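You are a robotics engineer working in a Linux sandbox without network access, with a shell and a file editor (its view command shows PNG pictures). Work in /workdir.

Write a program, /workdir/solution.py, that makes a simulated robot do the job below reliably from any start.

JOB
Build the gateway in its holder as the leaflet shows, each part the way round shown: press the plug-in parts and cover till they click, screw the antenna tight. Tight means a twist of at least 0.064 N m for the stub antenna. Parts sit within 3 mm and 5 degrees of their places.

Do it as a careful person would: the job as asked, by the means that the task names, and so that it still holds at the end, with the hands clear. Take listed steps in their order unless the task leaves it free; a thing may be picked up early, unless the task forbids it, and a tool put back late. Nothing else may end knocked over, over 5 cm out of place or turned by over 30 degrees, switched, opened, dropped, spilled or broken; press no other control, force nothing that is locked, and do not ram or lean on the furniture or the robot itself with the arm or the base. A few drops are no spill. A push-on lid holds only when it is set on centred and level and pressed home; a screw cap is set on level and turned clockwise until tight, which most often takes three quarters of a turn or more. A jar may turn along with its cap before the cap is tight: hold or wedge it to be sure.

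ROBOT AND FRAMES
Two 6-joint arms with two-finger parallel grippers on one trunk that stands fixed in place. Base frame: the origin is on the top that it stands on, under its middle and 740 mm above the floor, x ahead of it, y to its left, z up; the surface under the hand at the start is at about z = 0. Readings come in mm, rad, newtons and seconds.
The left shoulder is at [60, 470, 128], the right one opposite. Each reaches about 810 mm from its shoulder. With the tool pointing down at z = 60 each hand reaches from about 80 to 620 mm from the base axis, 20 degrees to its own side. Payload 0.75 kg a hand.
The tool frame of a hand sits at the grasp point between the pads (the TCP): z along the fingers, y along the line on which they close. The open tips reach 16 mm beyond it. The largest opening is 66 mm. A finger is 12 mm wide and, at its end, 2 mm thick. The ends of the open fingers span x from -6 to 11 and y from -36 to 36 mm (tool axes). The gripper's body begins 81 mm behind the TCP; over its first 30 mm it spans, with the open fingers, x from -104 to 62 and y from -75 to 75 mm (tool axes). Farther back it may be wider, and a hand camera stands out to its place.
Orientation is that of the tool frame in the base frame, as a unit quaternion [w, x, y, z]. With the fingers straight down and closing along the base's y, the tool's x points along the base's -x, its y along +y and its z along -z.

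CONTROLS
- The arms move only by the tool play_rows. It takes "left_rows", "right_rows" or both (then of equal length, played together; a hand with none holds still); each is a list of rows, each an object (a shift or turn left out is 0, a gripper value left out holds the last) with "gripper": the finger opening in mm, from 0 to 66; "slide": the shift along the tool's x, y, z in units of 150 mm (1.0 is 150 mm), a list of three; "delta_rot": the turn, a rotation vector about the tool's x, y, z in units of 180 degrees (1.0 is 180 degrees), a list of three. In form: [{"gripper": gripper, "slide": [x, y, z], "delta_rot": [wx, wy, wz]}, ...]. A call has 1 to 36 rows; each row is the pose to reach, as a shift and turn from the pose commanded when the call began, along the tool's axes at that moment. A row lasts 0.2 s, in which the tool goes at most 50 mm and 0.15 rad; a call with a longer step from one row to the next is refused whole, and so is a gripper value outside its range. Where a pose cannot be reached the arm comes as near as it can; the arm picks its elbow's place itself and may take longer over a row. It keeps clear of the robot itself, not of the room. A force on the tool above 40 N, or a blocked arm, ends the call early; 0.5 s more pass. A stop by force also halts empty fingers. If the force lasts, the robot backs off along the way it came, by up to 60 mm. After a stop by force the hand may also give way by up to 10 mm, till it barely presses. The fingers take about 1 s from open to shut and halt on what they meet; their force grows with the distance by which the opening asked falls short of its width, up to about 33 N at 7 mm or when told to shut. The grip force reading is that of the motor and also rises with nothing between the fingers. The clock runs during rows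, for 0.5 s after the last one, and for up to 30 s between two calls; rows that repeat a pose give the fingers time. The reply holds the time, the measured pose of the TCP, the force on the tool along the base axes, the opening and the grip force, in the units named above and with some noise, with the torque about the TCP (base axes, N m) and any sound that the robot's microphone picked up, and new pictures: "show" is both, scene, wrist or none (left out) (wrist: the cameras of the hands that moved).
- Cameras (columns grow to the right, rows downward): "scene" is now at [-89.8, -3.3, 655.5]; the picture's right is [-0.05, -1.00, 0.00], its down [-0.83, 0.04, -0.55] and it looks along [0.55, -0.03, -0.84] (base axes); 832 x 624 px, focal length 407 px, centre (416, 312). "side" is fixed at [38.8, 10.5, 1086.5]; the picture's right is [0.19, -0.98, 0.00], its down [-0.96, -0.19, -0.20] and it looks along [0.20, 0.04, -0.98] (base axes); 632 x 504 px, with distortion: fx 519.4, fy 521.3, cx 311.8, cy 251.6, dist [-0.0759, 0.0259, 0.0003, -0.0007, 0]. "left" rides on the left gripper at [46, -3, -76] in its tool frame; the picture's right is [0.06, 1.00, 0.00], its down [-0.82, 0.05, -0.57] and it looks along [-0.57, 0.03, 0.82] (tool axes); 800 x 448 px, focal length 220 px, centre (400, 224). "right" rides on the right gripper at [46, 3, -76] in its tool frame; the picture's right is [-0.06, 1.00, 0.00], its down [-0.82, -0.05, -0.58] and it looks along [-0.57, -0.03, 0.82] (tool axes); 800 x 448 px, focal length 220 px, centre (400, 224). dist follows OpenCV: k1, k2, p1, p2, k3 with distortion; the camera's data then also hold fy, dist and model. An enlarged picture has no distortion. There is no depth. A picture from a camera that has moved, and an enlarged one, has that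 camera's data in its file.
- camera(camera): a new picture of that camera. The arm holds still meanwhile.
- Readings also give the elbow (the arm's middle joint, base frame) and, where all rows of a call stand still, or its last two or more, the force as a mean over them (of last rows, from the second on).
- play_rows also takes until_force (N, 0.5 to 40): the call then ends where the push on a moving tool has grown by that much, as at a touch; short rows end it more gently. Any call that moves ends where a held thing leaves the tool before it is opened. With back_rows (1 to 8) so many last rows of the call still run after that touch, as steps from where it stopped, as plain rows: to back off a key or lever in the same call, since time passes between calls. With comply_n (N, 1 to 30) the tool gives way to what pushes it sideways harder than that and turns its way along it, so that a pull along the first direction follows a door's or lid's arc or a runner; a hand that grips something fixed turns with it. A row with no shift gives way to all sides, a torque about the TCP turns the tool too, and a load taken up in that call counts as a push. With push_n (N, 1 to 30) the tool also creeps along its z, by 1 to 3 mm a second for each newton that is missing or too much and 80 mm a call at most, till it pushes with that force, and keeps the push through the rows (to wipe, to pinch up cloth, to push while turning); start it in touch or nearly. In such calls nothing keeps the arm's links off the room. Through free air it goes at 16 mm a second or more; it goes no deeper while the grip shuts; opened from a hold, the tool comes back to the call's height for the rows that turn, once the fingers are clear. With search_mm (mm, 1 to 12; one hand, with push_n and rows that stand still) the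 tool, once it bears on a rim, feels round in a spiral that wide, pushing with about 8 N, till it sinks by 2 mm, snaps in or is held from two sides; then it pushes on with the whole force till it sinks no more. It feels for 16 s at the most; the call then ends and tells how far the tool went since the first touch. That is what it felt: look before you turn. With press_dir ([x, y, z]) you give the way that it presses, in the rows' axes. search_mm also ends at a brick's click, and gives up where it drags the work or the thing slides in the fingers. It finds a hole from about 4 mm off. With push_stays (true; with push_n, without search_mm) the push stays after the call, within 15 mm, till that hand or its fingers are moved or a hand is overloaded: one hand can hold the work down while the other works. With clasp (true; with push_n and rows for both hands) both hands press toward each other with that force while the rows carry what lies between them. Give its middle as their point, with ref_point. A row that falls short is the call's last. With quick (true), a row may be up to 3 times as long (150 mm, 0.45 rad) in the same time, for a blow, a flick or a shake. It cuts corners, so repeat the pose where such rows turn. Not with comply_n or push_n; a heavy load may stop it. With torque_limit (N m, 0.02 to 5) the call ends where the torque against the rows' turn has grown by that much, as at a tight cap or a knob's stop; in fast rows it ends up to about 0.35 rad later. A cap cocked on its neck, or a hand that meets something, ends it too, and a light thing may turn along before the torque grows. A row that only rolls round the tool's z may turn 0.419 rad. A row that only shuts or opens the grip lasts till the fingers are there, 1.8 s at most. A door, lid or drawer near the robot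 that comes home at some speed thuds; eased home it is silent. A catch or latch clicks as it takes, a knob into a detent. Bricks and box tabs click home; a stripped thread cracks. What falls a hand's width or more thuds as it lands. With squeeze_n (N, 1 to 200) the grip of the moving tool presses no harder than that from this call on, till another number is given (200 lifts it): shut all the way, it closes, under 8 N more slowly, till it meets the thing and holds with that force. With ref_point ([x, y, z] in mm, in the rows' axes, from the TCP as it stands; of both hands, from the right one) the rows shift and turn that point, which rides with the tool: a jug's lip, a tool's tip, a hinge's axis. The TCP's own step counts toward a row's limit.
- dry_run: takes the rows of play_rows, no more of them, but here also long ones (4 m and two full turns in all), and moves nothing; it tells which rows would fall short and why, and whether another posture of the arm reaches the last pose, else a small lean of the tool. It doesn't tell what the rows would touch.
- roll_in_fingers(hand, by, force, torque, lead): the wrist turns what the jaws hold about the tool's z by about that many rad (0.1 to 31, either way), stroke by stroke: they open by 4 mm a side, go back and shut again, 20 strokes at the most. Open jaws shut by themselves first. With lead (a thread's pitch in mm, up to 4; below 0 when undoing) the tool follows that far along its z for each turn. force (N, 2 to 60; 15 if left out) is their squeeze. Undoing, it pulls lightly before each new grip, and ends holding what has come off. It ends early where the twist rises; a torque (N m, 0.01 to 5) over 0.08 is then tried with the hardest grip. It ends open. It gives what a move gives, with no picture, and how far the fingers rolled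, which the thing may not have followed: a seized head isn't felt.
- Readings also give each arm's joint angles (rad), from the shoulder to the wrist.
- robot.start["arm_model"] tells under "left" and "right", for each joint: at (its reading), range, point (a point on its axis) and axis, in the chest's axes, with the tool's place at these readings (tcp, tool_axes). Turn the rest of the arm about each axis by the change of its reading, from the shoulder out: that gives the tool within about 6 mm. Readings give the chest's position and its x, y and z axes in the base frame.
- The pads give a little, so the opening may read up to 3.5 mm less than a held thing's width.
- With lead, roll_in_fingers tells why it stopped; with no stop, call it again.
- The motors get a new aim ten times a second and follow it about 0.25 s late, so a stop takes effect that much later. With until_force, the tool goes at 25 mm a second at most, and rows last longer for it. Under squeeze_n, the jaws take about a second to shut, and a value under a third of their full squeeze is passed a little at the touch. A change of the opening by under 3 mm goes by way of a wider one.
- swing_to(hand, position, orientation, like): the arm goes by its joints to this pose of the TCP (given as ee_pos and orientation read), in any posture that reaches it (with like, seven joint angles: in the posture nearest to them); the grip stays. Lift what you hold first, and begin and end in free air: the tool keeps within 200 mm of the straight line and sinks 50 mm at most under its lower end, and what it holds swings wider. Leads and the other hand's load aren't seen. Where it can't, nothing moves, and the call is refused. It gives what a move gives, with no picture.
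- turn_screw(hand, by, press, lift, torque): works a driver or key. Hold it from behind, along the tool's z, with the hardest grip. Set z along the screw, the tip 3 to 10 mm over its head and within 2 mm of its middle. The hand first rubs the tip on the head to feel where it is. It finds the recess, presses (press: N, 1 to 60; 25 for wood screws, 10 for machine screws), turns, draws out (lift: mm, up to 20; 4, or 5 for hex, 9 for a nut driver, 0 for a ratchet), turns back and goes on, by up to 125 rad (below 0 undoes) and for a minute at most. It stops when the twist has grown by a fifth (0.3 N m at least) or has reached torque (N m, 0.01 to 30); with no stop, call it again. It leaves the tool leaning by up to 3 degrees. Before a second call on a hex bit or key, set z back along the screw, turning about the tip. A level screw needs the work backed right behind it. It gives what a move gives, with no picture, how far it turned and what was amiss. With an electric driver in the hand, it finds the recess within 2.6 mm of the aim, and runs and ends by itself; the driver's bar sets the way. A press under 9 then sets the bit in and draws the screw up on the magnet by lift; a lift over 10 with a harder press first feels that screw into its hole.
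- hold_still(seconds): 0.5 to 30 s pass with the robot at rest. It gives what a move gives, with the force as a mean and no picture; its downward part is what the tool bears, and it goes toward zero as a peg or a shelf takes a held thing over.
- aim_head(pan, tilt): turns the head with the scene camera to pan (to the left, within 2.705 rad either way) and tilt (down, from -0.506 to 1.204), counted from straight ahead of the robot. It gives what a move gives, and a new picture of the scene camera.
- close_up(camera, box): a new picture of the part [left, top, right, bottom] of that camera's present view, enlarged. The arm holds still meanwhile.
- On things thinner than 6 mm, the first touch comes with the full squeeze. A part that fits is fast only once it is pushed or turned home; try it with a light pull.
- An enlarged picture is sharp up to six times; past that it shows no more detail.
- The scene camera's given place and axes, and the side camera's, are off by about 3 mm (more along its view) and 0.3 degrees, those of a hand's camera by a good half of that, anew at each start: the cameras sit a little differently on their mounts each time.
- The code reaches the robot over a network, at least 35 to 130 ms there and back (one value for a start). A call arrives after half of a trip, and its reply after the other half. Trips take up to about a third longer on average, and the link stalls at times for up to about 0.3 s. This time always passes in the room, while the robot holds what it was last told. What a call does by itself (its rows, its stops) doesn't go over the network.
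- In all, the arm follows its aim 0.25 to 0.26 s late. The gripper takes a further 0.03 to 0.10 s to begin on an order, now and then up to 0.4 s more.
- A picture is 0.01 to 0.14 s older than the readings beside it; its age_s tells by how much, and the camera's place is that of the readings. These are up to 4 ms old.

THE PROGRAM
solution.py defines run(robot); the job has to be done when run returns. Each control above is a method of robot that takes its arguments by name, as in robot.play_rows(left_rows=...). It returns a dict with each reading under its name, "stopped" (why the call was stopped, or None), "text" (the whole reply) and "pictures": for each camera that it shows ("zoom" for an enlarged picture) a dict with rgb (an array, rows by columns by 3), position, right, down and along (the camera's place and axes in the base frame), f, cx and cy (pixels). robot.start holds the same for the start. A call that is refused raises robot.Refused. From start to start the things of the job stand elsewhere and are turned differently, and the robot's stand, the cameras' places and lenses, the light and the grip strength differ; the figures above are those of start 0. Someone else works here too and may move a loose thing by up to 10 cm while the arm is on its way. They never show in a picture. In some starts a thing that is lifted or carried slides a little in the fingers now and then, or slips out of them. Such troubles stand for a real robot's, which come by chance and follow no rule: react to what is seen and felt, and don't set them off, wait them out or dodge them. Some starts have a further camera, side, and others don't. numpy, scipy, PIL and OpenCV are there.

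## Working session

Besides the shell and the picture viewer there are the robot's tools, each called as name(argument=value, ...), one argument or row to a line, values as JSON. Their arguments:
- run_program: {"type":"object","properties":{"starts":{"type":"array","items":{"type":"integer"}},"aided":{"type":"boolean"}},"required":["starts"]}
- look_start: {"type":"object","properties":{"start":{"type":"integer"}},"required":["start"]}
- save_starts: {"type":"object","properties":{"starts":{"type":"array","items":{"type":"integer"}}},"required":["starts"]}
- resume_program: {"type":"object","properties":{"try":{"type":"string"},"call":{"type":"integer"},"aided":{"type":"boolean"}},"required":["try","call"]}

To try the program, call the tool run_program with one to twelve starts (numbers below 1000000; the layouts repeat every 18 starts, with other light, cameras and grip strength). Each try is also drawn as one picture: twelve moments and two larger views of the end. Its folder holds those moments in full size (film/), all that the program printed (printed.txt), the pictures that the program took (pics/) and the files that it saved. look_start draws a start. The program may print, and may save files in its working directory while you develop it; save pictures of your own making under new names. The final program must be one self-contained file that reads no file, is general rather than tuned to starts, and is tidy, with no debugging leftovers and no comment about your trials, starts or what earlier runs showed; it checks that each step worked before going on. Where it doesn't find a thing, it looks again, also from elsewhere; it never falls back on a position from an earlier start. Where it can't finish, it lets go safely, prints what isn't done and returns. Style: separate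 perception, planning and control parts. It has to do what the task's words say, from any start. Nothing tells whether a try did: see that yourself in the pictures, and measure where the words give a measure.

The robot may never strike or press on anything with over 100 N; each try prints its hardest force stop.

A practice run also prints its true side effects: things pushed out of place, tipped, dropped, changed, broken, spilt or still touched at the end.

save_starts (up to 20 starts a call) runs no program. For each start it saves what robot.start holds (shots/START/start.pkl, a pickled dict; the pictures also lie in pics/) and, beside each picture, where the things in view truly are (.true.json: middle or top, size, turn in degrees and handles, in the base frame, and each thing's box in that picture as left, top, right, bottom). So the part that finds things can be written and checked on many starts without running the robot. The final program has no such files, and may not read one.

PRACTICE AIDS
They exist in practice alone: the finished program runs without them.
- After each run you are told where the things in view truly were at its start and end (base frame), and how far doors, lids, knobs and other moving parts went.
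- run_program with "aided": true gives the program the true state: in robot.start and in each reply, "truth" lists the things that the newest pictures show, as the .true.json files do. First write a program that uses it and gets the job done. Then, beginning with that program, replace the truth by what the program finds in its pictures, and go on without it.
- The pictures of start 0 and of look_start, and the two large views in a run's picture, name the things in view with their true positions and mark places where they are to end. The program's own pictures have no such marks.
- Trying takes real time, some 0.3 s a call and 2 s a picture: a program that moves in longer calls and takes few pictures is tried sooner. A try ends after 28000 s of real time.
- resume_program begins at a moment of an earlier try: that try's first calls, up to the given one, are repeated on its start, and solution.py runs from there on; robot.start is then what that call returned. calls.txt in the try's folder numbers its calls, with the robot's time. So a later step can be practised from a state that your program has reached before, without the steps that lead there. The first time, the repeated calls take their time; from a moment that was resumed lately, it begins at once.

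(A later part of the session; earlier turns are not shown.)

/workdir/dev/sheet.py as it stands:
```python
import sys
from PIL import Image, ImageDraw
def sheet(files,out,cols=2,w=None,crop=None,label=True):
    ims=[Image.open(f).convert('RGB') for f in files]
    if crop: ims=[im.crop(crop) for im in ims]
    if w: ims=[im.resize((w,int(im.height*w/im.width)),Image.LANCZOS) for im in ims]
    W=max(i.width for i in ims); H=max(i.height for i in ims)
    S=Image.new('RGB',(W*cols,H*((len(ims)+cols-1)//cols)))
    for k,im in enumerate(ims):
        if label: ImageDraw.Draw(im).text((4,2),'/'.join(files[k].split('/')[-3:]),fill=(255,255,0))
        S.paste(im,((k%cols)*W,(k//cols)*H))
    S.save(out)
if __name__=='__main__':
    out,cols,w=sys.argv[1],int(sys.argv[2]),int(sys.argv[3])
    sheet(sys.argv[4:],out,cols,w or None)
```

```bash
cd /workdir; cat src/h_arm.py
```

```text
# ======================================================================================
# Control
# ======================================================================================


class Setback(Exception):
    """A step did not work out; the job goes on from a safe state."""


def eased(start, end, shares):
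    return [start + (end - start) * share for share in shares]


def row(slide, rotation, gap=None):
    fingers = {} if gap is None else {"gripper": float(np.clip(gap, 0, 66))}
    return {"slide": (slide / 150).tolist(), "delta_rot": (rotation / math.pi).tolist(), **fingers}


class Arm:
    """One arm with soft joints.

    Its readings differ from what the cameras show by small joint offsets and a shift of its base, which the hand's
    camera measures. Each joint also trails its command by an amount that depends on the way it last moved.
    """

    RUN_UP = 0.008
    STIFFNESS = np.array([70, 235, 220, 77, 45, 11]) * 1000.0
    USUAL_ERRORS = np.array([0.02, 0.015, 0.015, 0.025, 0.04, 0.05, 4, 4, 0.5])

    def __init__(self, robot, side):
        self.robot, self.side = robot, side
        chest = pose(np.array(robot.start["chest axes"], float).T, robot.start["chest position"])
        self.chain = Chain(robot.start["arm_model"][side], chest)
        self.offsets, self.base_shift, self.calibrated = np.zeros(6), np.zeros(3), False
        self.trims, self.clicked = np.zeros((2, 6)), False
        self.note(robot.start)
        self.command, self.goal, self.in_step = self.joints, self.joints, False

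    def note(self, reply):
        w, x, y, z = reply[self.side + "_orientation"]
        self.reading = pose(Rotation.from_quat([x, y, z, w]).as_matrix(), reply[self.side + "_ee_pos"])
        self.joints = self.chain.joints_for(self.reading)
        self.gap, self.force = float(reply[self.side + "_finger_gap"]), np.array(reply[self.side + "_wrist_force"])
        sounds = " ".join(line for line in reply.get("text", "").splitlines() if line.startswith("heard"))
        self.reply, self.clicked = reply, self.clicked or "snap" in sounds or "click" in sounds

    def tool_at(self, joints):
        """The true pose of the tool at some joint readings."""
        return shift(*self.base_shift) @ self.chain.tool_at(joints + self.offsets)

    @property
    def tool(self):
        return self.tool_at(self.joints)

    def aim(self, tool):
        """The joint readings at which the tool truly has this pose."""
        return self.chain.joints_for(shift(*-self.base_shift) @ tool) - self.offsets

    def reaches(self, joints):
        within = np.all((joints > Chain.LOW - Chain.RESERVE) & (joints < Chain.HIGH + Chain.RESERVE))
        return bool(within and joints[2] + self.offsets[2] > 0.1)

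    def calibrate(self, tool):
        """Takes this for the tool's present true pose, and explains it by the least errors."""
        causes = np.c_[self.chain.jacobian(self.joints), np.eye(6)[:, :3]] * self.USUAL_ERRORS
        self.base_shift = (np.linalg.pinv(causes) @ difference(tool, self.reading) * self.USUAL_ERRORS)[6:]
        self.offsets = (self.aim(tool) + self.offsets - self.joints + math.pi) % (2 * math.pi) - math.pi
        self.calibrated = True

    def lead(self, joints, sense=0):
        """How far the command must lie beyond joints that arrive in the given senses; 0 pushes neither way."""
        radius = np.linalg.norm((self.chain.tool_at(joints)[:3, 3] - self.chain.shoulder)[:2])
        sag = np.array([0, -0.04 * radius, -10.5, 0, 0, 0]) / 1000
        friction = np.array([4.5, 0.027 * radius, 7.5, 2.5, 2.5, 4.5]) / 1000
        return sag + sense * friction + (self.trims[0] * (1 - sense) + self.trims[1] * (1 + sense)) / 2

    def is_refused(self, path, last):
        """Asks the robot whether it would fall short of any of the last joints of a path, to keep clear of its body.

        The other arm does not count, since it is parked before this one moves.
        """
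        origin, rows, vector = inverse(self.chain.tool_at(self.command)), [], np.zeros(3)
        for joints in path:
            step = origin @ self.chain.tool_at(joints)
            short = turn_vector(step)
            vector = min(short, short - 2 * math.pi * unit(short), key=lambda option: np.linalg.norm(option - vector))
            rows.append(row(step[:3, 3], vector))
        answer = self.robot.dry_run(**{self.side + "_rows": rows})["text"]
        failing = re.search(r"fall short: row (?:\d+, )*(\d+)", answer)
        return failing is not None and int(failing.group(1)) > len(rows) - last and "other arm" not in answer

    def play(self, commands, gap=None, **options):
        """Sends joint commands as rows, with more rows between those that lie too far apart."""
        longest, widest = (130, 0.42) if options.get("quick") else (45, 0.14)
        rows, last = [], self.command
        for command in commands:
            distance, angle = apart(self.chain.tool_at(last), self.chain.tool_at(command))
            angle = max(math.radians(angle), np.abs(command - last).max())
            rows += list(np.linspace(last, command, int(max(distance / longest, angle / widest)) + 2)[1:])
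            last = command
        for first in range(0, len(rows), 36):
            origin = inverse(self.chain.tool_at(self.command))
            steps = [origin @ self.chain.tool_at(command) for command in rows[first:first + 36]]
            steps = [row(step[:3, 3], turn_vector(step), gap) for step in steps]
            self.note(self.robot.play_rows(**{self.side + "_rows": steps}, **options))
            self.command = rows[first:first + 36][-1]
            if self.reply["stopped"] or "out of reach" in self.reply["text"]:
                self.lose_step()
                raise Setback(f"the {self.side} arm was stopped: {self.reply['stopped'] or 'out of reach'}")

    def lose_step(self):
        """After the robot has moved by itself, its command is only roughly known."""
        self.goal, self.in_step = self.joints, False
        self.command = self.joints + self.lead(self.joints)

    def get_in_step(self):
        """Gives an absolute command, so that the rows' origin is known exactly. The hand must be in free air."""
        if not self.in_step:
            command = self.joints + self.lead(self.joints)
            place = self.chain.tool_at(command)
            x, y, z, w = Rotation.from_matrix(place[:3, :3]).as_quat()
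            self.note(self.robot.swing_to(hand=self.side, position=place[:3, 3].tolist(), orientation=[w, x, y, z],
                                          like=self.reply[self.side + "_joint angles"]))
            self.command, self.goal, self.in_step = command, self.joints, True

    def commands_along(self, path):
        """Commands that take the joints along a path in which each keeps to one sense."""
        change = path[-1] - self.goal
        sense, self.goal = np.sign(change) * (np.abs(change) > 0.001), path[-1]
        return [joints + self.lead(joints, sense) for joints in path]

    def travel(self, waypoints, gap=None, stride=55.0):
        """Goes quickly by way of joint waypoints, starting and ending gently."""
        self.get_in_step()
        corners = np.array([self.goal] + list(waypoints))
        lengths = np.abs(np.diff(corners, axis=0)) * (500, 450, 350, 200, 220, 160)
        marks = np.r_[0, np.cumsum(np.linalg.norm(lengths, axis=1) + 1e-6)]
        shares = np.linspace(0, 1, int(marks[-1] / stride) + 4)[1:]
        shares = (shares + shares ** 2 * (3 - 2 * shares)) / 2
        path = np.array([np.interp(shares * marks[-1], marks, column) for column in corners.T]).T
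        commands = [command for joints in path for command in self.commands_along([joints])]
        self.play(commands + commands[-1:], gap, quick=True)

    def line(self, tool, stride):
        """Joints along the straight line from the last goal toward a pose, as far as the arm reaches."""
        start, path = self.tool_at(self.goal), [self.goal]
        step = difference(tool, start)
        count = int(max(np.linalg.norm(step[:3]) / stride, np.linalg.norm(step[3:]) / 0.1)) + 1
        for share in np.linspace(0, 1, count + 1)[1:]:
            joints = self.aim(nudged(start, step * share))
            if np.abs(joints - path[-1]).max() > 0.6 or not self.reaches(joints):
                break
            path.append(joints)
        return path[1:] or path

    def glide(self, tool, gap=None, stride=12.0):
        commands = self.commands_along(self.line(tool, stride))
        self.play(commands[:-1] + eased(([self.command] + commands)[-2], commands[-1], (0.6, 0.88, 1)), gap)

    def settle(self, tool, onward, tolerance, gap=None):
        """Comes to rest exactly at a pose, each time by the same short run-up in the sense in which it is to go on."""
        goal, path = self.aim(tool), self.line(tool, 12)
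        if np.abs(path[-1] - goal).max() > 0.01:
            raise Setback(f"the {self.side} arm cannot reach that far")
        sense = np.where(self.aim(shift(*onward) @ tool) > goal - 0.0005, 1, -1)
        command = goal + self.lead(goal, sense)
        swing = self.lead(goal, sense) - self.lead(goal, -sense) + sense * self.RUN_UP
        rows = self.commands_along(path)[:-1]
        for attempt in range(10):
            self.play(rows + [command - swing * share for share in (1, 1, 0.5, 0)], gap)
            command, rows = command + np.clip(goal - self.joints, -0.008, 0.008) / (attempt + 1.3), []
            if self.miss(tool) < tolerance * (1 + 0.02 * attempt ** 2):
                break
        side = (sense > 0).astype(int), np.arange(6)
        self.trims[side] = np.clip(self.trims[side] + 0.7 * (command - goal - self.lead(goal, sense)), -0.012, 0.012)
        self.goal = goal

    def miss(self, tool):
        """How far the fingertips are from where this pose has them; their height counts less."""
        step = difference(self.tool @ shift(*FINGERTIP), tool @ shift(*FINGERTIP))
        return float(np.linalg.norm(step * (1, 1, 0.4, 20, 20, 20)))

    def set_gap(self, gap):
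        """Moves the fingers once the arm has stopped pushing, since their motion would shake it onward."""
        self.relax()
        self.play([self.command], gap)

    def relax(self):
        """Stops pushing on whatever the hand touches."""
        self.goal = self.joints
        self.play(eased(self.command, self.joints + self.lead(self.joints), (0.5, 1)))

    def descend(self, tool, beyond=2.0):
        """Goes down in short steps to a pose, and on beyond it, till the hand is borne or something clicks."""
        height, least = self.tool[2, 3] - tool[2, 3], math.inf
        while height > -beyond and not self.clicked:
            before, height = self.tool[2, 3], max(height - 3, -beyond)
            self.glide(shift(z=height) @ tool, stride=3)
            least = min(least, self.force[2])
            stuck = before - self.tool[2, 3] < 1.2 and self.tool[2, 3] - tool[2, 3] > height + 3.5
            if stuck or self.force[2] > min(least + 9, 20):
                return

    def load(self, point, force):
        """How far to wind the joints up to push a point of the tool's frame straight down.

        A mere lower aim would also push sideways, since the joints differ in stiffness.
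        """
        return -force * self.chain.jacobian(self.joints, point)[2] / self.STIFFNESS

    def bear(self, tool, point, force, radius=0.0):
        """Bears down with the hand at its present height over a pose. With a radius, it rubs twice round that pose."""
        over = shift(z=self.tool[2, 3] - tool[2, 3]) @ tool
        angles = np.linspace(0, 4 * math.pi, 17 if radius else 0)
        radii = radius * np.minimum(1, np.minimum(angles / (2 * math.pi) + 0.5, 4 * math.pi - angles))
        commands = [command for a, r in zip(angles, radii)
                    for command in self.commands_along([self.aim(shift(r * math.cos(a), r * math.sin(a)) @ over)])]
        self.goal = self.aim(shift(z=4) @ over)
        commands = np.array(commands + self.commands_along([self.aim(over)])) + self.load(point, force)
        self.play(eased(self.command, commands[0], (0.5,)) + list(commands))

    def centre(self, tool, point, force, tries=6):
        """Bears down lightly and leans the hand harder and harder toward a pose, till it has slid over it."""
        beyond = np.zeros(3)
        for _ in range(tries):
            error = (apply(tool, point) - apply(self.tool, point)) * (1, 1, 0)
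            if self.clicked or np.linalg.norm(error) < 0.7:
                return
            beyond = unit(error) * (max(beyond @ unit(error), 0) + min(np.linalg.norm(error), 1.5))
            self.goal = self.joints
            target = self.aim(shift(*(beyond + UP * (self.tool[2, 3] - tool[2, 3]))) @ tool)
            self.play(eased(self.command, self.commands_along([target])[0] + self.load(point, force), (0.5, 1)))

    def roll(self, angle, gap=None, **options):
        """Turns the wrist's last joint alone to an angle."""
        step = np.r_[np.zeros(5), angle - self.goal[5]]
        self.goal = self.goal + step
        self.play([self.command + step], gap, **options)

    def twist(self, angle):
        """Turns on to an angle in short steps, and gives the mean torque that the wrist reports about its axis."""
        torques = []
        for step in np.linspace(self.goal[5], angle, 7)[1:]:
            self.roll(step)
            torques.append(-np.dot(self.reply[self.side + "_torque"], self.tool[:3, 2]))
        return float(np.mean(torques))

    def screw(self, opening, torque):
        """Turns what stands between the open fingers clockwise till it bears this torque. Tells whether it does.

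        Each stroke runs the thread down with a light squeeze and ends with a firm one, under which the pads slip
        well before the thread can strip. The wrist's own friction is measured with open fingers.
        """
        self.roll(-2.6, quick=True)
        self.roll(-2.4)
        friction = self.twist(-1.8)
        try:
            for _ in range(8):
                self.play([self.command], 0, squeeze_n=11)
                self.roll(2.0)
                self.play([self.command] * 3, 0, squeeze_n=32)
                borne = self.twist(2.6) - friction
                self.set_gap(opening)
                if borne > torque:
                    return True
                self.roll(-2.4, quick=True)
            return False
        finally:
            self.play([self.command], opening, squeeze_n=200)
```

```bash
cd /workdir; P=runs/056_start2038/pics; python3 dev/sheet.py /tmp/s1.png 3 520 $P/530_zoom.png $P/542_zoom.png $P/543_zoom.png $P/552_zoom.png $P/553_zoom.png $P/589_zoom.png
```

```text
(no output)
```

View /tmp/s1.png

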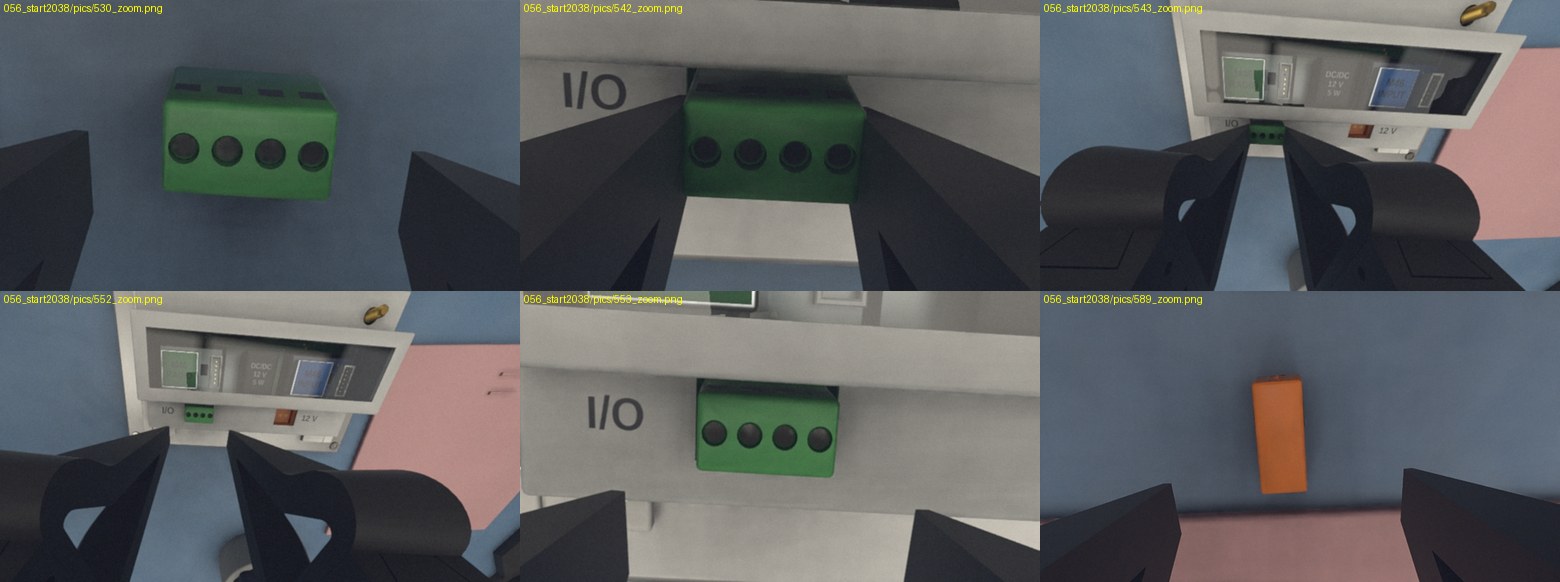

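```bash
cd /workdir; P=runs/056_start2038/pics; python3 dev/sheet.py /tmp/s1.png 3 520 $P/375_zoom.png $P/391_zoom.png $P/409_left.png $P/410_zoom.png $P/412_left.png $P/413_zoom.png
```

```text
(no output)
```

View /tmp/s1.png

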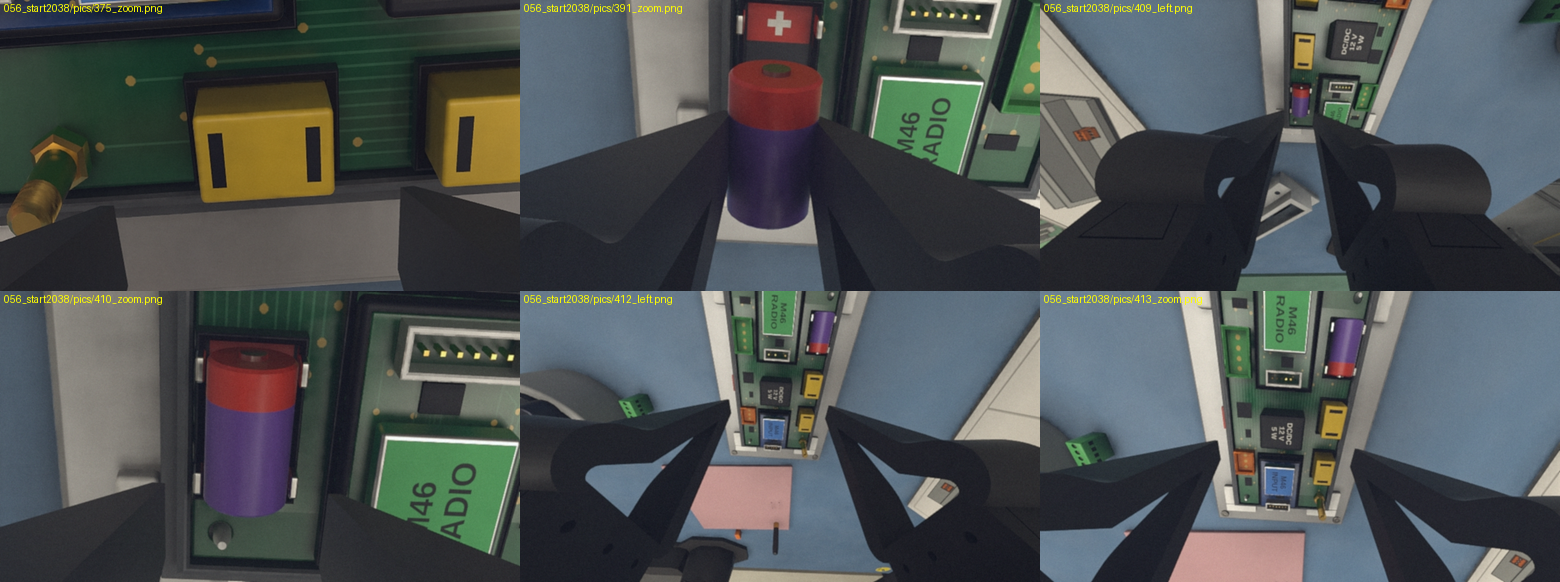

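```bash
cd /workdir; P=runs/056_start2037/pics; grep -n -i -B1 -A22 "def cell_model" src/c_parts.py; grep -n -i "cell\|clip" src/c_parts.py | head -30; ls runs/055_start2027 | head -20; cat dev/res.sh
```

```text
91-
92:def cell_model():
93-    m = Model()
94-    m.prism(circle(-7.25, 0, 14.5, 24), -12.5, 5.35, PURPLE, place=ALONG_X)
95-    m.prism(circle(-7.25, 0, 14.5, 24), 5.35, 11.35, RED, place=ALONG_X)
96-    return m
97-
98-
99-def cover_model():
100-    m = Model()
101-    m.block(0, 0, 160, 45, 0, 38, LIGHT)
102-    m.block(0, -33.75, 160, 22.5, 0, 12.7, LIGHT)
103-    m.block(0, 33.75, 160, 22.5, 0, 23.85, LIGHT)
104-    m.mark(rectangle(0, 0, 144.8, 30), 38, (55, 60, 72))
105-    m.mark(rectangle(*SIGNAL_AT, 22.6, 13.2), 12.7, (55, 65, 75))
106-    m.mark(rectangle(*POWER_AT, 17.5, 13.2), 12.7, (55, 65, 75))
107-    m.mark(circle(*POST_AT, 8.7), 23.85, (45, 45, 52))
108-    return m
109-
110-
111-def terminal_model(ways, colour):
112-    m = Model()
113-    m.block(0, 0, 5.08 * ways - 0.2, 10.9, 0, 24.9, colour, bevel=0.45, creases=False)
114-    for i in range(ways):
13:RADIO_AT, INPUT_AT, RELAYS_AT, CELL_AT = (-47, -3.5), (47, -3.5), ((-8, 29), (28, 29)), (-45, 29)
52:    x, y = CELL_AT
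92:def cell_model():
246:CELL = Kind("backup cell", cell_model(), [{PURPLE: 200}], (about("y", 90), about("y", -90)), axis=0,
265:         (RELAY, on_board(RELAYS_AT[0])), (RELAY, on_board(RELAYS_AT[1])), (CELL, on_board(CELL_AT) @ shift(x=0.4)),
calls.txt
film
film.png
o001_fixed.jpg
o002_fixed.jpg
o003_fixed.jpg
o004_lyingmainboard.jpg
o005_fixed.jpg
o006_fixed.jpg
o007_fixed.jpg
o008_lyingmainboard.jpg
o009_againmainboard.jpg
o010_heldmainboard.jpg
o011_heldmainboard.jpg
o012_fixed.jpg
o013_againmainboard.jpg
o014_fixed.jpg
o015_lyinginputmodule.jpg
o016_againinputmodule.jpg
o017_heldinputmodule.jpg
#!/bin/sh
# res.sh RUNDIR CALL : builds a solution that resumes from a saved state
cd /workdir; printf 'def run(robot):\n    _load(robot, "/workdir/runs/%s/state_%03d.pkl").build()\n' $1 $2 > dev/r.py; dev/mk.sh probe r $3
```

```bash
cd /workdir; sed -n '/^class Kind/,/^STEPS/p' src/c_parts.py; grep -n -A16 "^STEPS" src/c_parts.py
```

```text
class Kind:
    """What is known of one sort of thing.

    looks: how many square mm of which colours a view from above shows of it, as a rule and if it has turned over.
    rests: the turns in which it may lie, the usual one first. period: the turn after which it looks the same.
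    axis: the number of the axis about which it is round, if any.
    holds: where the fingertips go, along which of its axes they close, its width there, the most that they may be
    open beyond that width, and a cost for being a poorer hold.
    entry: the height above its seat at which it meets its guides. proud: the height at which it then comes to rest.
    force: the hardest push to seat it (N). wedges: whether its guides grip it before it clicks.
    """

    def __init__(self, name, model, looks, rests=(), period=360, axis=None, holds=(), entry=0.0, proud=0.0,
                 force=0.0, wedges=False, bulk=None):
        self.name, self.model, self.looks, self.period, self.axis = name, model, looks, period, axis
        self.rests = [np.eye(4)] + list(rests)
        self.holds, self.entry, self.proud, self.force = holds, entry, proud, force
        self.wedges, self.bulk, self.corners = wedges, bulk or model, model.corners
        low, high = self.corners.min(0), self.corners.max(0)
        self.middle, self.size = (low + high) / 2, high - low
        self.span = float(np.linalg.norm(self.size))
        self.small, self.clicks = self.span < 80, force > 0

    def resting(self, rest, yaw, position):
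        """Its pose with the middle over a position and the lowest corner at that position's height."""
        turned = about("z", yaw) @ rest
        middle = apply(turned, self.middle)
        return shift(*(position - np.r_[middle[:2], apply(turned, self.corners)[:, 2].min()])) @ turned

    def skin(self):
        return self.model.skin(self.span / 16)

    def turned(self, axis, degrees):
        """A turn about one of its axes through its middle."""
        return shift(*self.middle) @ about(axis, degrees) @ shift(*-self.middle)

    def rolls(self, place):
        return [place @ self.turned("xyz"[self.axis], degrees) for degrees in range(0, 360, 2)]

    def tidied(self, place):
        """The same pose, with a round thing rolled so that its z (or else its x) points as far up as it can."""
        if self.axis is None or abs(place[2, self.axis]) > 0.8:
            return place
        return max(self.rolls(place), key=lambda rolled: rolled[2, 2 if self.axis == 0 else 0])

    def rolled_like(self, place, other):
        """The same pose, with a round thing rolled as it is in another."""
        return max(self.rolls(place), key=lambda rolled: np.sum(rolled[:3, :3] * other[:3, :3]))

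    def lowest(self, place):
        return float(apply(place, self.corners)[:, 2].min())


TOPPLED = (about("x", 90), about("y", 90), about("x", 180))
MODULE_HOLDS = [((-4, 0, 8), "y", 22.5, 6, 0), ((0, 0, 4.5), "y", 32, 16, 4), ((0, 0, 1.9), "x", 46, 16, 4)]
LEAFLET = Kind("leaflet", leaflet_model(), [{LIGHT: 60000}], bulk=leaflet_bulk())
HOLDER = Kind("holder", holder_model(), [{LIGHT: 9000, SLATE: 9000}])
BOARD = Kind("main board", board_model(), [{GREEN: 3500, BLUE: 700}],
             holds=[((0, -3, 10), "y", 28, 16, 0), ((0, -3, 10), "x", 22, 16, 0.5)], entry=7)
INPUT = Kind("input module", module_model((44, 63, 101), BLUE), [{BLUE: 400}, {BLACK: 900}], TOPPLED,
             holds=MODULE_HOLDS, entry=2.4, force=22)
RADIO = Kind("radio module", module_model((44, 80, 61), PALE_GREEN), [{GREEN: 600}, {BLACK: 900}], TOPPLED,
             holds=MODULE_HOLDS, entry=2.4, force=22)
RELAY = Kind("relay", relay_model(), [{YELLOW: 300}], TOPPLED, period=180,
             holds=[((0, 0, 7), "x", 20, 16, 0), ((0, 0, 7), "y", 13, 16, 0.5)], entry=2.4, force=22)
CELL = Kind("backup cell", cell_model(), [{PURPLE: 200}], (about("y", 90), about("y", -90)), axis=0,
            holds=[((0, 0, 5.5), "y", 14.5, 16, 0), ((-0.6, 0, 5.5), "x", 24, 16, 9)],
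            entry=9.5, proud=4.0, force=22, wedges=True)
COVER = Kind("cover", cover_model(), [{LIGHT: 9000, BLACK: 2000}],
             holds=[((0, 0, 27.5), "y", 45, 16, 0)], entry=8.5, force=30)
SIGNAL = Kind("signal terminal", terminal_model(4, GREEN), [{GREEN: 350}], TOPPLED, period=180,
              holds=[((0, 0, 16), "x", 20.2, 16, 0), ((0, 0, 16), "y", 11, 16, 0.5)], entry=8, force=22)
POWER = Kind("power terminal", terminal_model(3, ORANGE), [{ORANGE: 250}], TOPPLED, period=180,
             holds=[((0, 0, 16), "x", 15.1, 16, 0), ((0, 0, 16), "y", 11, 16, 0.5)], entry=8, force=22)
ANTENNA = Kind("stub antenna", antenna_model(), [{BLACK: 450}], (about("y", 90),), axis=2,
               holds=[((0, 0, 32), "y", 12, 16, 0)], entry=9.5, proud=2.0)


def on_board(spot, z=PCB):
    return shift(*spot, BOARD_LEVEL + z)


# The leaflet's steps in their order, each with the part's seat in the holder's frame.
STEPS = [(BOARD, shift(z=BOARD_LEVEL)), (INPUT, on_board(INPUT_AT)), (RADIO, on_board(RADIO_AT)),
264:STEPS = [(BOARD, shift(z=BOARD_LEVEL)), (INPUT, on_board(INPUT_AT)), (RADIO, on_board(RADIO_AT)),
265-         (RELAY, on_board(RELAYS_AT[0])), (RELAY, on_board(RELAYS_AT[1])), (CELL, on_board(CELL_AT) @ shift(x=0.4)),
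266-         (COVER, shift(z=LEDGE + 0.9)), (SIGNAL, on_board(SIGNAL_AT)), (POWER, on_board(POWER_AT)),
267-         (ANTENNA, on_board(POST_AT, 23.5))]
268-ANTENNA_TORQUE = 0.064
269-
270-
271-class Thing:
272-    """One thing of the job, its seat, and where it was last seen (None while it is lost).
273-
274-    not_at: places where it was sought in vain. tried: the arms and tool poses with which it was gone for.
275-    """
276-
277-    def __init__(self, kind, seat=None):
278-        self.kind, self.seat, self.pose, self.fitted = kind, seat, None, False
279-        self.lost_at, self.not_at, self.tried, self.snapped = None, [], [], False
280-
```

```bash
cd /workdir; sed -n 48,62p src/c_parts.py; R=runs/055_start2027; python3 dev/sheet.py /tmp/s1.png 3 520 $R/o054* $R/o058* $R/o059* $R/o063* $R/o067* $R/o069*; ls $R/*.pkl
```

```text
        m.rim(x, y, 20.1, 13.1, 2.0, PCB, 5.3, BLACK, chamfer=1.1)
        m.mark(rectangle(x, y, 20.1, 13.1), floor, CHARCOAL, trust=0)
        for a, b in itertools.product((-1, 1), repeat=2):
            m.mark(circle(x + a * 6, y + b * 2.87, 2.45, 8), floor, GOLD, 2)
    x, y = CELL_AT
    m.rim(x, y, 25.1, 14.5, 2.1, PCB, 5.5, BLACK, chamfer=1.1)
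    m.mark(rectangle(x, y, 25.1, 14.5), floor, CHARCOAL, trust=0)
    m.mark(rectangle(x + 8.5, y, 8.1, 14.2), floor, RED, 2)
    for a, b in itertools.product((-1, 1), repeat=2):
        m.block(x + a * 9.5, y + b * 8, 3.6, 0.8, 5.5, 12.4, None, trust=0)
    for (x, y), ways, colour in ((SIGNAL_AT, 4, GREEN), (POWER_AT, 3, ORANGE)):
        m.rim(x, y, 5.1 * ways + 0.6, 11.6, 1.65, PCB, 8.65, colour, chamfer=1.4)
        m.mark(rectangle(x, y, 5.1 * ways + 0.6, 11.6), floor, colour, trust=0)
        for i in range(ways):
            m.mark(circle(x + (i - (ways - 1) / 2) * 5.08, y, 2.45, 8), floor, (185, 160, 85), 2)
runs/055_start2027/rec.pkl
runs/055_start2027/settles.pkl
runs/055_start2027/state_018.pkl
runs/055_start2027/state_042.pkl
runs/055_start2027/state_072.pkl
runs/055_start2027/state_103.pkl
runs/055_start2027/state_406.pkl
runs/055_start2027/state_567.pkl
runs/055_start2027/state_594.pkl
runs/055_start2027/state_625.pkl
runs/055_start2027/state_676.pkl
runs/055_start2027/state_710.pkl
runs/055_start2027/state_746.pkl
runs/055_start2027/state_764.pkl
runs/055_start2027/state_792.pkl
runs/055_start2027/state_826.pkl
runs/055_start2027/state_863.pkl
runs/055_start2027/state_887.pkl
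```

View /tmp/s1.png

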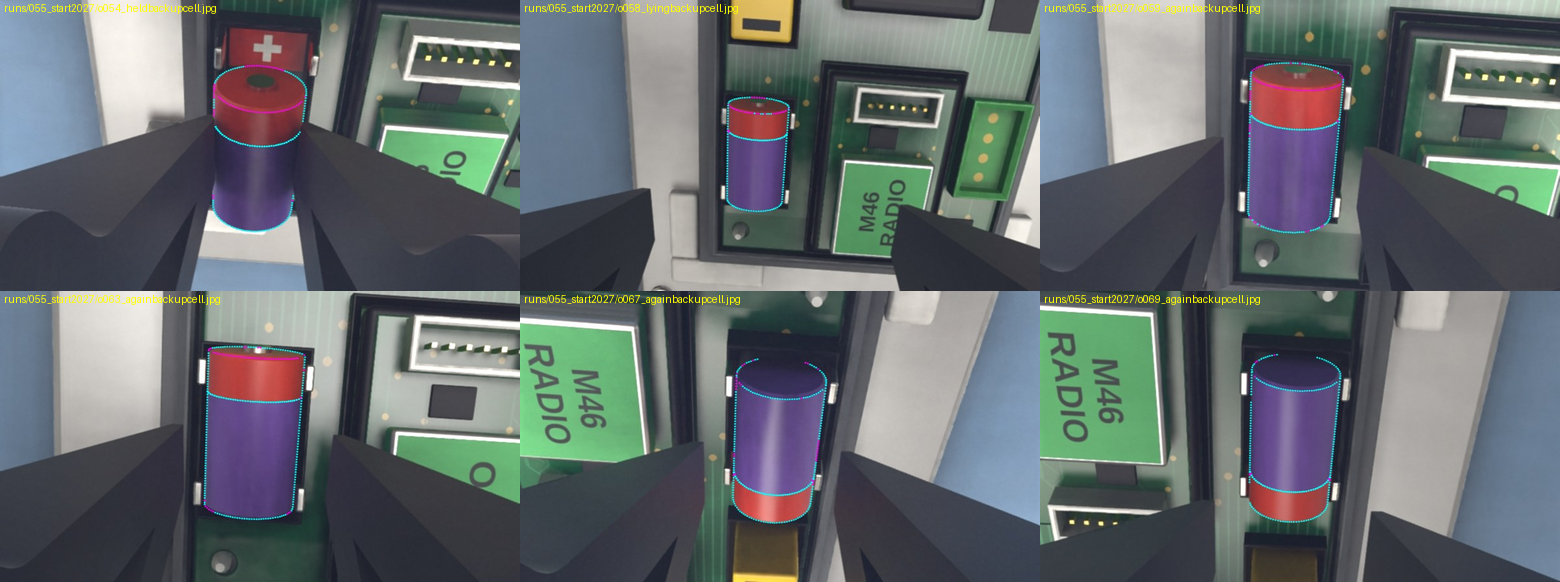

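```bash
cd /workdir; cat dev/mk.sh; cat dev/probe.py | cut -c1-170 | head -150; grep -n "FINGERTIP\|^PCB\|BOARD_LEVEL\b.*=" src/*.py | head -12
```

```text
#!/bin/sh
cd /workdir; cat src/*.py > solution.py; for f in "$@"; do cat dev/$f.py >> solution.py; done; python3 -m py_compile solution.py && echo built


# ---- development probe (not part of the final program) ----
import time as _time, re
from PIL import Image as _Image
np.set_printoptions(precision=1, suppress=True, linewidth=200)
_S = dict(n=0, job=None, t0=_time.time())
def _v(a, p=1): return '[' + ' '.join('%.*f' % (p, x) for x in a) + ']'
def _d(step): return _v(step[:3]) + _v(np.degrees(step[3:]))
def _now():
    j = _S['job']; return '%5.1f' % max(a.reply['time_s'] for a in j.arms) if j else ''
def _say(*a): print(_now(), *a, flush=True)
def _over(view, m, T, others, name):
    e = Edges(view, m, T, others, 4); im = np.clip(view.smooth, 0, 255).astype(np.uint8)
    if len(e.points):
        u = view.project(apply(T, e.points)); f, s = e.search(T, 3); r, _ = e.misfit(T, f)
        for a, ss, rr in zip(u, s, r):
            cv2.circle(im, tuple(int(x) for x in np.round((a - .5) * 16)), 12, (0, 255, 255) if ss > .15 and abs(rr) < 1.5 else (255, 0, 255), -1, cv2.LINE_AA, 4)
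    j = _S['job']; arm = min(j.arms, key=lambda a: np.linalg.norm(a.tool[:3, 3] - view.pose[:3, 3]))
    _S.setdefault('rec', []).append(dict(n=_S['n'] + 1, name=name, pic=_S['npic'], cam=view.pose, side=arm.side, balance=j.eyes.balance[arm.side], tool=arm.tool, gap=arm.
        things=[(t.pose, t.fitted) for t in j.things], hold=j.hold and (j.hold.kind.name, j.hold.in_tool), truth=_S['truth'], offsets=arm.offsets, joints=arm.joints))
    _pickle.dump(_S['rec'], open('rec.pkl', 'wb'))
    _S['n'] += 1; _Image.fromarray(im).save('o%03d_%s.jpg' % (_S['n'], name.replace(' ', '')), quality=88); return 'o%03d' % _S['n']
def _wrap(cls, name):
    def deco(f):
        old = getattr(cls, name); setattr(cls, name, lambda *a, **k: f(old, *a, **k))
    return deco
@_wrap(Job, '__init__')
def _(old, s, robot): old(s, robot); _S['job'] = s
@_wrap(Eyes, 'from_hand')
def _(old, s, *a, **k): r = old(s, *a, **k); _S['view'] = r; return r
@_wrap(Eyes, 'lying')
def _(old, s, arm, thing, things):
    p0 = _S['prior'] = thing.pose; r = old(s, arm, thing, things); v, f = _S['view']
    _say(' lying', _over(v, thing.kind.model, p0 if r is None else r, f, 'lying' + thing.kind.name), 'LOST' if r is None else _v(apply(r, thing.kind.middle) - apply(p0, t
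@_wrap(Eyes, 'held')
def _(old, s, arm, kind, in_tool):
    _S['prior'] = arm.tool @ in_tool; r = old(s, arm, kind, in_tool); v, f = _S['view']
    _say(' held', _over(v, kind.model, r.pose, f, 'held' + kind.name), '%.2f' % r.score, _d(difference(inverse(arm.tool) @ r.pose, in_tool)), 'gap', arm.gap, _true(kind, 
@_wrap(Eyes, 'fixed')
def _(old, s, arm, kind, place, load=(), leeway=0):
    _S['prior'] = place; r = old(s, arm, kind, place, load, leeway); v, f = _S['view']
    tip = apply(arm.tool, FINGERTIP); step = difference(r.pose, place); step[:3] = apply(r.pose @ inverse(place), tip) - tip
    _say(' fixed', _over(v, kind.model, r.pose, f + list(load), 'fixed'), '%.2f n%.0f' % (r.score, r.support), _d(step), 'doubt', _v(r.doubt(), 2)); return r
@_wrap(Arm, 'settle')
def _(old, s, tool, *a, **k):
    n = _S.get('plays', 0); _S['it'] = it = []; q0, c0 = s.joints, s.command; old(s, tool, *a, **k); _S['it'] = None; _say(' settle x%d' % (_S['plays'] - n), _d(differenc
    _S.setdefault('settles', []).append(dict(t=_now(), side=s.side, goal=s.goal, q0=q0, c0=c0, it=it, tol=a[1], J=s.chain.jacobian(s.goal, FINGERTIP), hold=_S['job'].hold
@_wrap(Arm, 'play')
def _(old, s, commands, *a, **k):
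    _S['plays'] = _S.get('plays', 0) + 1
    r = old(s, commands, *a, **k)
    if _S.get('it') is not None: _S['it'].append((np.array(commands), s.joints))
    return r
@_wrap(Planner, 'plan')
def _(old, s, part, *a, **k):
    t = _time.process_time(); m = old(s, part, *a, **k)
    _say('plan', part.kind.name, _v(part.pose[:3, 3], 0), None if m is None else '%s w%.0f open%.0f tilt%.0f %s cost %.1f' % (m.arm.side, m.grip.width, m.opening, lean(-m
import pickle as _pickle
class _Spy:
    def __init__(s, robot, start=None, n=0): s._r = robot; s.start = start or robot.start; s.Refused = robot.Refused; _S['calls'] = n; _S['truth'] = s.start.get('truth');
    def __getattr__(s, name):
        def f(**k):
            r = getattr(s._r, name)(**k); _S['calls'] += 1
            if r.get('pictures'): _S['truth'] = r.get('truth'); _S['npic'] = _S.get('npic', 0) + 1
            for l in r['text'].split('\n'):
                if not re.match(r'(time_s|left_|right_|chest|head|(left|right) joints allow|truth|stops so far|\[|\{)', l) and l.strip() and name not in ('camera', 'close
            return r
        return f
_NAMES = {'cover': 'gateway cover'}
def _true(kind, place):
    """truth of the nearest such thing, against an estimate, both relative to the housing"""
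    j = _S['job']; H = [t for t in _S['start'].get('truth') or [] if t['name'] == 'gateway housing']
    T = [t for t in _S['truth'] or [] if t['name'] == _NAMES.get(kind.name, kind.name)]
    if not T or not H: return ''
    H = shift(H[0]['centre'][0] + 1, H[0]['centre'][1], 0) @ about('z', H[0]['yaw'])
    c = apply(H @ inverse(j.holder.pose) @ place, kind.corners); mid = (c.min(0) + c.max(0)) / 2
    t = min(T, key=lambda t: np.linalg.norm(t['centre'] - mid))
    return 'TRUE-est %s yaw %s tilt %s foot %s' % (_v(t['centre'] - mid), t['yaw'], t['tilt'], t['foot_top_z'][0])
def _save(j):
    st = dict(start=_S['start'], calls=_S['calls'], things=[(t.pose, t.fitted) for t in j.things], snapped=[t.snapped for t in j.things], mounts=j.eyes.mounts, map=j.map,
              arms=[{k: v for k, v in a.__dict__.items() if k not in ('robot', 'chain')} for a in j.arms], working=[a.side for a in j.working])
    st['map'] = j.map.bare; st['start'] = {**st['start'], 'pictures': {n: {**p, 'rgb': p['rgb']} for n, p in st['start']['pictures'].items()}}
    _pickle.dump(st, open('state_%03d.pkl' % _S['calls'], 'wb')); _say('STATE', _S['calls'])
def _load(robot, path):
    st = _pickle.load(open(path, 'rb')); j = Job(_Spy(robot, st['start'], st['calls']))
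    for t, (p, f) in zip(j.things, st['things']): t.pose, t.fitted = p, f
    for t, f in zip(j.things, st['snapped']): t.snapped = f
    for a, d in zip(j.arms, st['arms']): a.__dict__.update(d)
    j.eyes.mounts = st['mounts']; j.working = {a for a in j.arms if a.side in st['working']}
    j.map = ColourMap(View(st['start']['pictures']['scene'])); j.map.bare = st['map']; return j
@_wrap(Job, 'advance')
def _(old, s, part): _save(s); return old(s, part)
_run = run
def run(robot): _run(_Spy(robot))
@_wrap(Job, 'grip')
def _(old, s, part, move):
    r = old(s, part, move); _say(' gripped off by', _v((r.in_tool - inverse(move.grip.tool))[:3, 3]), 'gap', move.arm.gap); return r
def _show(tag):
    j = _S['job']; h = j.hold
    if h: _say(' ' + tag, _d(difference(h.pose, h.move.target)), 'F', _v(h.arm.force), 'click' if h.arm.clicked else '-')
@_wrap(Arm, 'bear')
def _(old, s, tool, point, force, radius=0): old(s, tool, point, force, radius); _show('bear %.0f r%.1f' % (force, radius))
@_wrap(Arm, 'centre')
def _(old, s, *a, **k):
    n = _S['plays']; old(s, *a, **k)
    if _S['plays'] > n: _show('centre x%d' % (_S['plays'] - n))
@_wrap(Arm, 'descend')
def _(old, s, tool, **k): old(s, tool, **k); _say(' descend', _d(difference(s.tool, tool)), 'aim %.1f' % (s.tool_at(s.goal)[2, 3] - tool[2, 3]), 'F', _v(s.force), 'click'
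@_wrap(Planner, 'allows')
def _(old, s, arm, tool, part):
    r = old(s, arm, tool, part); room = s.room(part)
    if not r: _say(' NOT ALLOWED', is_upright(tool), arm.reaches(arm.aim(tool)), room.clearance(GRIPPER_BULK, tool), room.clearance(finger_bulk(round(arm.gap + 2)), tool,
    return r
@_wrap(Job, 'take_bearings')
def _(old, s, arm, *a, **k):
    o = arm.offsets; old(s, arm, *a, **k)
    if arm.offsets is o: _say(' BEARING REJECTED')
@_wrap(Job, 'check')
def _(old, s, arm, part): old(s, arm, part); _say('CHECK', part.kind.name, part.fitted, _true(part.kind, part.pose))
@_wrap(Arm, 'twist')
def _(old, s, a): r = old(s, a); _say(' twist %.3f' % r, 'F', _v(s.force), 'squeeze', s.reply[s.side + '_finger_force'], 'gap', s.gap); return r
@_wrap(Job, 'survey')
def _(old, s, *a):
    old(s, *a); _say('SURVEY', ' | '.join('%s %s' % (t.kind.name[:7], 'MISSING' if t.pose is None else _v(apply(t.pose, t.kind.middle), 0) + (' lean%.0f' % lean(t.pose[:3
@_wrap(Eyes, 'again')
def _(old, s, arm, kind, place, others=()):
    _S['prior'] = place; r = old(s, arm, kind, place, others); v, f = _S['view']
    _say(' again', _over(v, kind.model, r.pose, f + list(others), 'again' + kind.name), '%.2f' % r.score, _d(difference(r.pose, place)), _true(kind, r.pose) if r.pose[2, 
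src/c_parts.py:12:LEDGE, BOARD_LEVEL, PCB = 15.0, 17.0, 3.0
src/c_parts.py:15:FINGERTIP = np.array([3.3, 0.0, 16.0])
src/f_eyes.py:35:        tips = around(FINGERTIP, (12, arm.gap / 2 + 10, 12))
src/f_eyes.py:73:            pads, (across, closing, along) = apply(arm.tool, FINGERTIP - (0, 0, 3)), arm.tool[:3, :3].T
src/g_plan.py:130:            tip = FINGERTIP * (0, 0, 1) if kind is ANTENNA and not tilt else FINGERTIP
src/h_arm.py:180:        step = difference(self.tool @ shift(*FINGERTIP), tool @ shift(*FINGERTIP))
src/i_job.py:278:        standoff = FINGERTIP[2] - apply(inverse(move.grip.tool), kind.corners)[:, 2].min() + 4
```

```bash
cd /workdir; grep -n -A28 "^def finger" src/*.py | cut -d- -f3- | head -60; grep -n -A14 "^def is_in_guides\|^def offset_from\|^def look_pose" src/*.py | cut -c1-150
```

```text
src/c_parts.py:142:def finger_model(gap):
    """Both fingers in the tool's frame."""
    m, colour = Model(), (40, 41, 48)
    knuckle = np.array([(19.2, -38.8), (-20.7, -38.8), (-26.8, -55.8), (18.7, -59), (25.6, -54.8), (27.1, -50.8),
                        (26.1, -46.3)])
    for side in (-1, 1):
        def section(back, front, inner, outer):
            return rectangle((back + front) / 2, side * (gap + inner + outer) / 2, front - back, outer - inner)

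        m.stack([(section(-20.7, 19.2, 5.8, 25.1), -38.8), (section(-1.5, 8.4, -0.15, 1.4), 15.9)], colour,
                creases=False)
        near, far = sorted((-side * (gap / 2 + 6.5), -side * (gap / 2 + 25.2)))
        m.prism(knuckle, near, far, colour, trust=0, place=ON_FRONT)
        m.prism(section(-22.3, 18.7, 8, 25.2), -97, -58, colour, trust=0)
    return m


def gripper_model():
    """The gripper's rail, its two cameras and the wrist, in the tool's frame."""
    m = Model()
    m.block(-4, 0, 66, 150, -133, -83, None)
    m.prism(np.array([(-34, -110), (-105, -93), (-116, -117), (-73, -139), (-34, -134)]), -24, 24, None, place=ON_FRONT)
    m.block(42, 0, 42, 30, -96, -73, None)
    m.block(0, 0, 70, 70, -240, -133, None)
    return m


def stand_model(shoulders, head):
    """The mast that leans back to the head, and the feet of the arms."""

src/g_plan.py:83:def finger_bulk(gap):
    return Bulk(finger_model(gap), 4.0)


GRIPPER_BULK = Bulk(gripper_model(), 14.0)


class Room:
    """All that a hand has to keep clear of."""

    def __init__(self, stand, things, without=None, offset=np.eye(4)):
        self.obstacles = [(stand, inverse(offset))] + [(bulk_of(thing.kind), inverse(offset @ thing.pose))
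                                                       for thing in things
                                                       if thing.pose is not None and thing is not without]

    def clearance(self, bulk, place, floor=0.0):
        points = apply(place, bulk.points)
        nearest = float(points[:, 2].min()) - floor
        for obstacle, to_obstacle in self.obstacles:
            nearest = min(nearest, obstacle.clearance(bulk, to_obstacle @ place))
        return min(nearest, FAR)

    def crowding(self, tool, gap, floor=0.0):
        """A cost that grows as a hand comes near things and is infinite where it would touch them."""
        fingers = self.clearance(finger_bulk(round(gap)), tool, floor)
        body = self.clearance(GRIPPER_BULK, tool, floor + 3)
        if fingers < 0.3 or body < 4:
            return math.inf
        return 4 * max(1 - fingers / 4, 0) ** 2 + 6 * max(1 - body / 22, 0) ** 2
src/g_plan.py:166:def look_pose(kind, grasp):
src/g_plan.py-167-    return grasp @ shift(z=-LOOK_BACK[kind.small])
src/g_plan.py-168-
src/g_plan.py-169-
src/g_plan.py-170-def stations(kind, grasp):
src/g_plan.py-171-    """The poses of a hand that takes a part: looking, gripping, and lifting."""
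src/g_plan.py-172-    return look_pose(kind, grasp), grasp, shift(z=kind.entry + HOVER) @ grasp
src/g_plan.py-173-
src/g_plan.py-174-
src/g_plan.py-175-def seats_of(kind, seat):
src/g_plan.py-176-    """The poses in which a part sits the right way round in its seat."""
src/g_plan.py-177-    return [seat @ about("z", yaw) for yaw in range(0, 360, 30 if kind is ANTENNA else kind.period)]
src/g_plan.py-178-
src/g_plan.py-179-
src/g_plan.py-180-def nearest_seat(kind, seat, place):
--
src/g_plan.py:184:def offset_from(kind, seat, place):
src/g_plan.py-185-    """How far a part is from its seat: sideways (mm), upward (mm) and by turn (degrees)."""
src/g_plan.py-186-    local = inverse(seat) @ place
src/g_plan.py-187-    axis = kind.axis
src/g_plan.py-188-    angle = (apart(nearest_seat(kind, seat, place), place)[1] if axis is None
src/g_plan.py-189-             else math.degrees(math.acos(np.clip(local[axis, axis], -1, 1))))
src/g_plan.py-190-    step = apply(local, kind.middle) - kind.middle
src/g_plan.py-191-    return float(np.linalg.norm(step[:2])), float(step[2]), angle
src/g_plan.py-192-
src/g_plan.py-193-
src/g_plan.py:194:def is_in_guides(kind, seat, place):
src/g_plan.py-195-    """Whether a small part stands in its socket or on its post, so that it only needs to be made fast."""
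src/g_plan.py-196-    aside, above, angle = offset_from(kind, seat, place)
src/g_plan.py-197-    slack = 3.0 if kind.wedges else 2.0 if kind is ANTENNA else 1.0
src/g_plan.py-198-    return kind.small and aside < 1.8 * slack and angle < 4 * slack and above < kind.entry + 1
src/g_plan.py-199-
src/g_plan.py-200-
src/g_plan.py-201-class Planner:
src/g_plan.py-202-    """Chooses the arm, the grip and, where no single move will do, a place to set the part down between."""
src/g_plan.py-203-
src/g_plan.py-204-    def __init__(self, arms, stand, things):
src/g_plan.py-205-        self.arms, self.stand, self.things = arms, Bulk(stand, 15.0), things
src/g_plan.py-206-
src/g_plan.py-207-    def room(self, without=None, offset=np.eye(4)):
src/g_plan.py-208-        return Room(self.stand, self.things, without, offset)
```

```bash
cd /workdir; grep -a -h "^ *[0-9.]* CHECK .* True TRUE" runs/0{3,4,5}*/printed.txt | sed -E 's/^ *[0-9.]+ CHECK (.*) True .* tilt ([0-9]+) .*/\1 tilt \2/' | sort | uniq -c; echo; grep -a "CHECK .* True .* tilt \([3-9]\|[1-9][0-9]\) " runs/0{3,4,5}*/printed.txt | cut -c1-140
```

```text
      1 backup cell tilt 0
      5 backup cell tilt 1
      1 backup cell tilt 12
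      1 backup cell tilt 13
      1 backup cell tilt 131
      1 backup cell tilt 15
      4 backup cell tilt 2
      1 backup cell tilt 20
      3 backup cell tilt 3
      3 backup cell tilt 4
      5 backup cell tilt 5
      3 backup cell tilt 6
      1 backup cell tilt 7
     29 cover tilt 0
     30 input module tilt 0
     30 main board tilt 0
     28 power terminal tilt 0
     30 radio module tilt 0
     60 relay tilt 0
     29 signal terminal tilt 0
     28 stub antenna tilt 0

runs/031_start3/printed.txt:582.4 CHECK backup cell True TRUE-est [0.0 -1.6 -0.2] yaw -90.0 tilt 4 foot 19.0
runs/033_start3/printed.txt:350.9 CHECK backup cell True TRUE-est [-1.0 -1.2 0.8] yaw -90.0 tilt 7 foot 19.0
runs/034_start2/printed.txt:310.4 CHECK backup cell True TRUE-est [0.0 -1.2 -0.2] yaw -90.0 tilt 6 foot 19.0
runs/042_start7/printed.txt:500.2 CHECK backup cell True TRUE-est [-1.0 -0.2 0.8] yaw -90.0 tilt 6 foot 20.0
runs/046_start1016/printed.txt:423.6 CHECK backup cell True TRUE-est [1.0 -1.2 -0.2] yaw -90.0 tilt 12 foot 18.0
runs/046_start1023/printed.txt:282.8 CHECK backup cell True TRUE-est [0.0 -1.2 -0.2] yaw -90.0 tilt 5 foot 19.0
runs/047_start1017/printed.txt:366.3 CHECK backup cell True TRUE-est [0.0 -1.2 -0.2] yaw -90.0 tilt 5 foot 19.0
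runs/047_start1018/printed.txt:456.3 CHECK backup cell True TRUE-est [-1.0 -0.2 0.8] yaw -90.0 tilt 13 foot 19.0
runs/047_start1020/printed.txt:336.2 CHECK backup cell True TRUE-est [-1.0 0.8 0.8] yaw -90.0 tilt 5 foot 20.0
runs/048_start1021/printed.txt:329.9 CHECK backup cell True TRUE-est [1.0 -1.2 -0.2] yaw -90.0 tilt 5 foot 19.0
runs/048_start1024/printed.txt:310.4 CHECK backup cell True TRUE-est [0.0 -1.2 -0.2] yaw -90.0 tilt 3 foot 20.0
runs/048_start1025/printed.txt:279.4 CHECK backup cell True TRUE-est [-0.0 -0.2 -0.2] yaw -90.0 tilt 5 foot 19.0
runs/052_start3007/printed.txt:426.0 CHECK backup cell True TRUE-est [-1.0 -2.2 0.8] yaw -90.0 tilt 3 foot 20.0
runs/053_start3010/printed.txt:619.5 CHECK backup cell True TRUE-est [-1.0 -1.2 0.8] yaw -90.0 tilt 3 foot 20.0
runs/054_start3012/printed.txt:424.4 CHECK backup cell True TRUE-est [0.0 -0.2 0.8] yaw -90.0 tilt 4 foot 21.0
runs/054_start3018/printed.txt:367.8 CHECK backup cell True TRUE-est [-1.0 -0.2 0.8] yaw -90.0 tilt 15 foot 19.0
runs/054_start3019/printed.txt:420.0 CHECK backup cell True TRUE-est [-1.0 -1.2 -0.2] yaw -90.0 tilt 20 foot 18.0
runs/055_start2024/printed.txt:385.8 CHECK backup cell True TRUE-est [0.0 -0.2 -0.2] yaw -90.0 tilt 6 foot 19.0
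runs/055_start2027/printed.txt:532.6 CHECK backup cell True TRUE-est [-1.0 -0.2 0.8] yaw -90.0 tilt 4 foot 20.0
```

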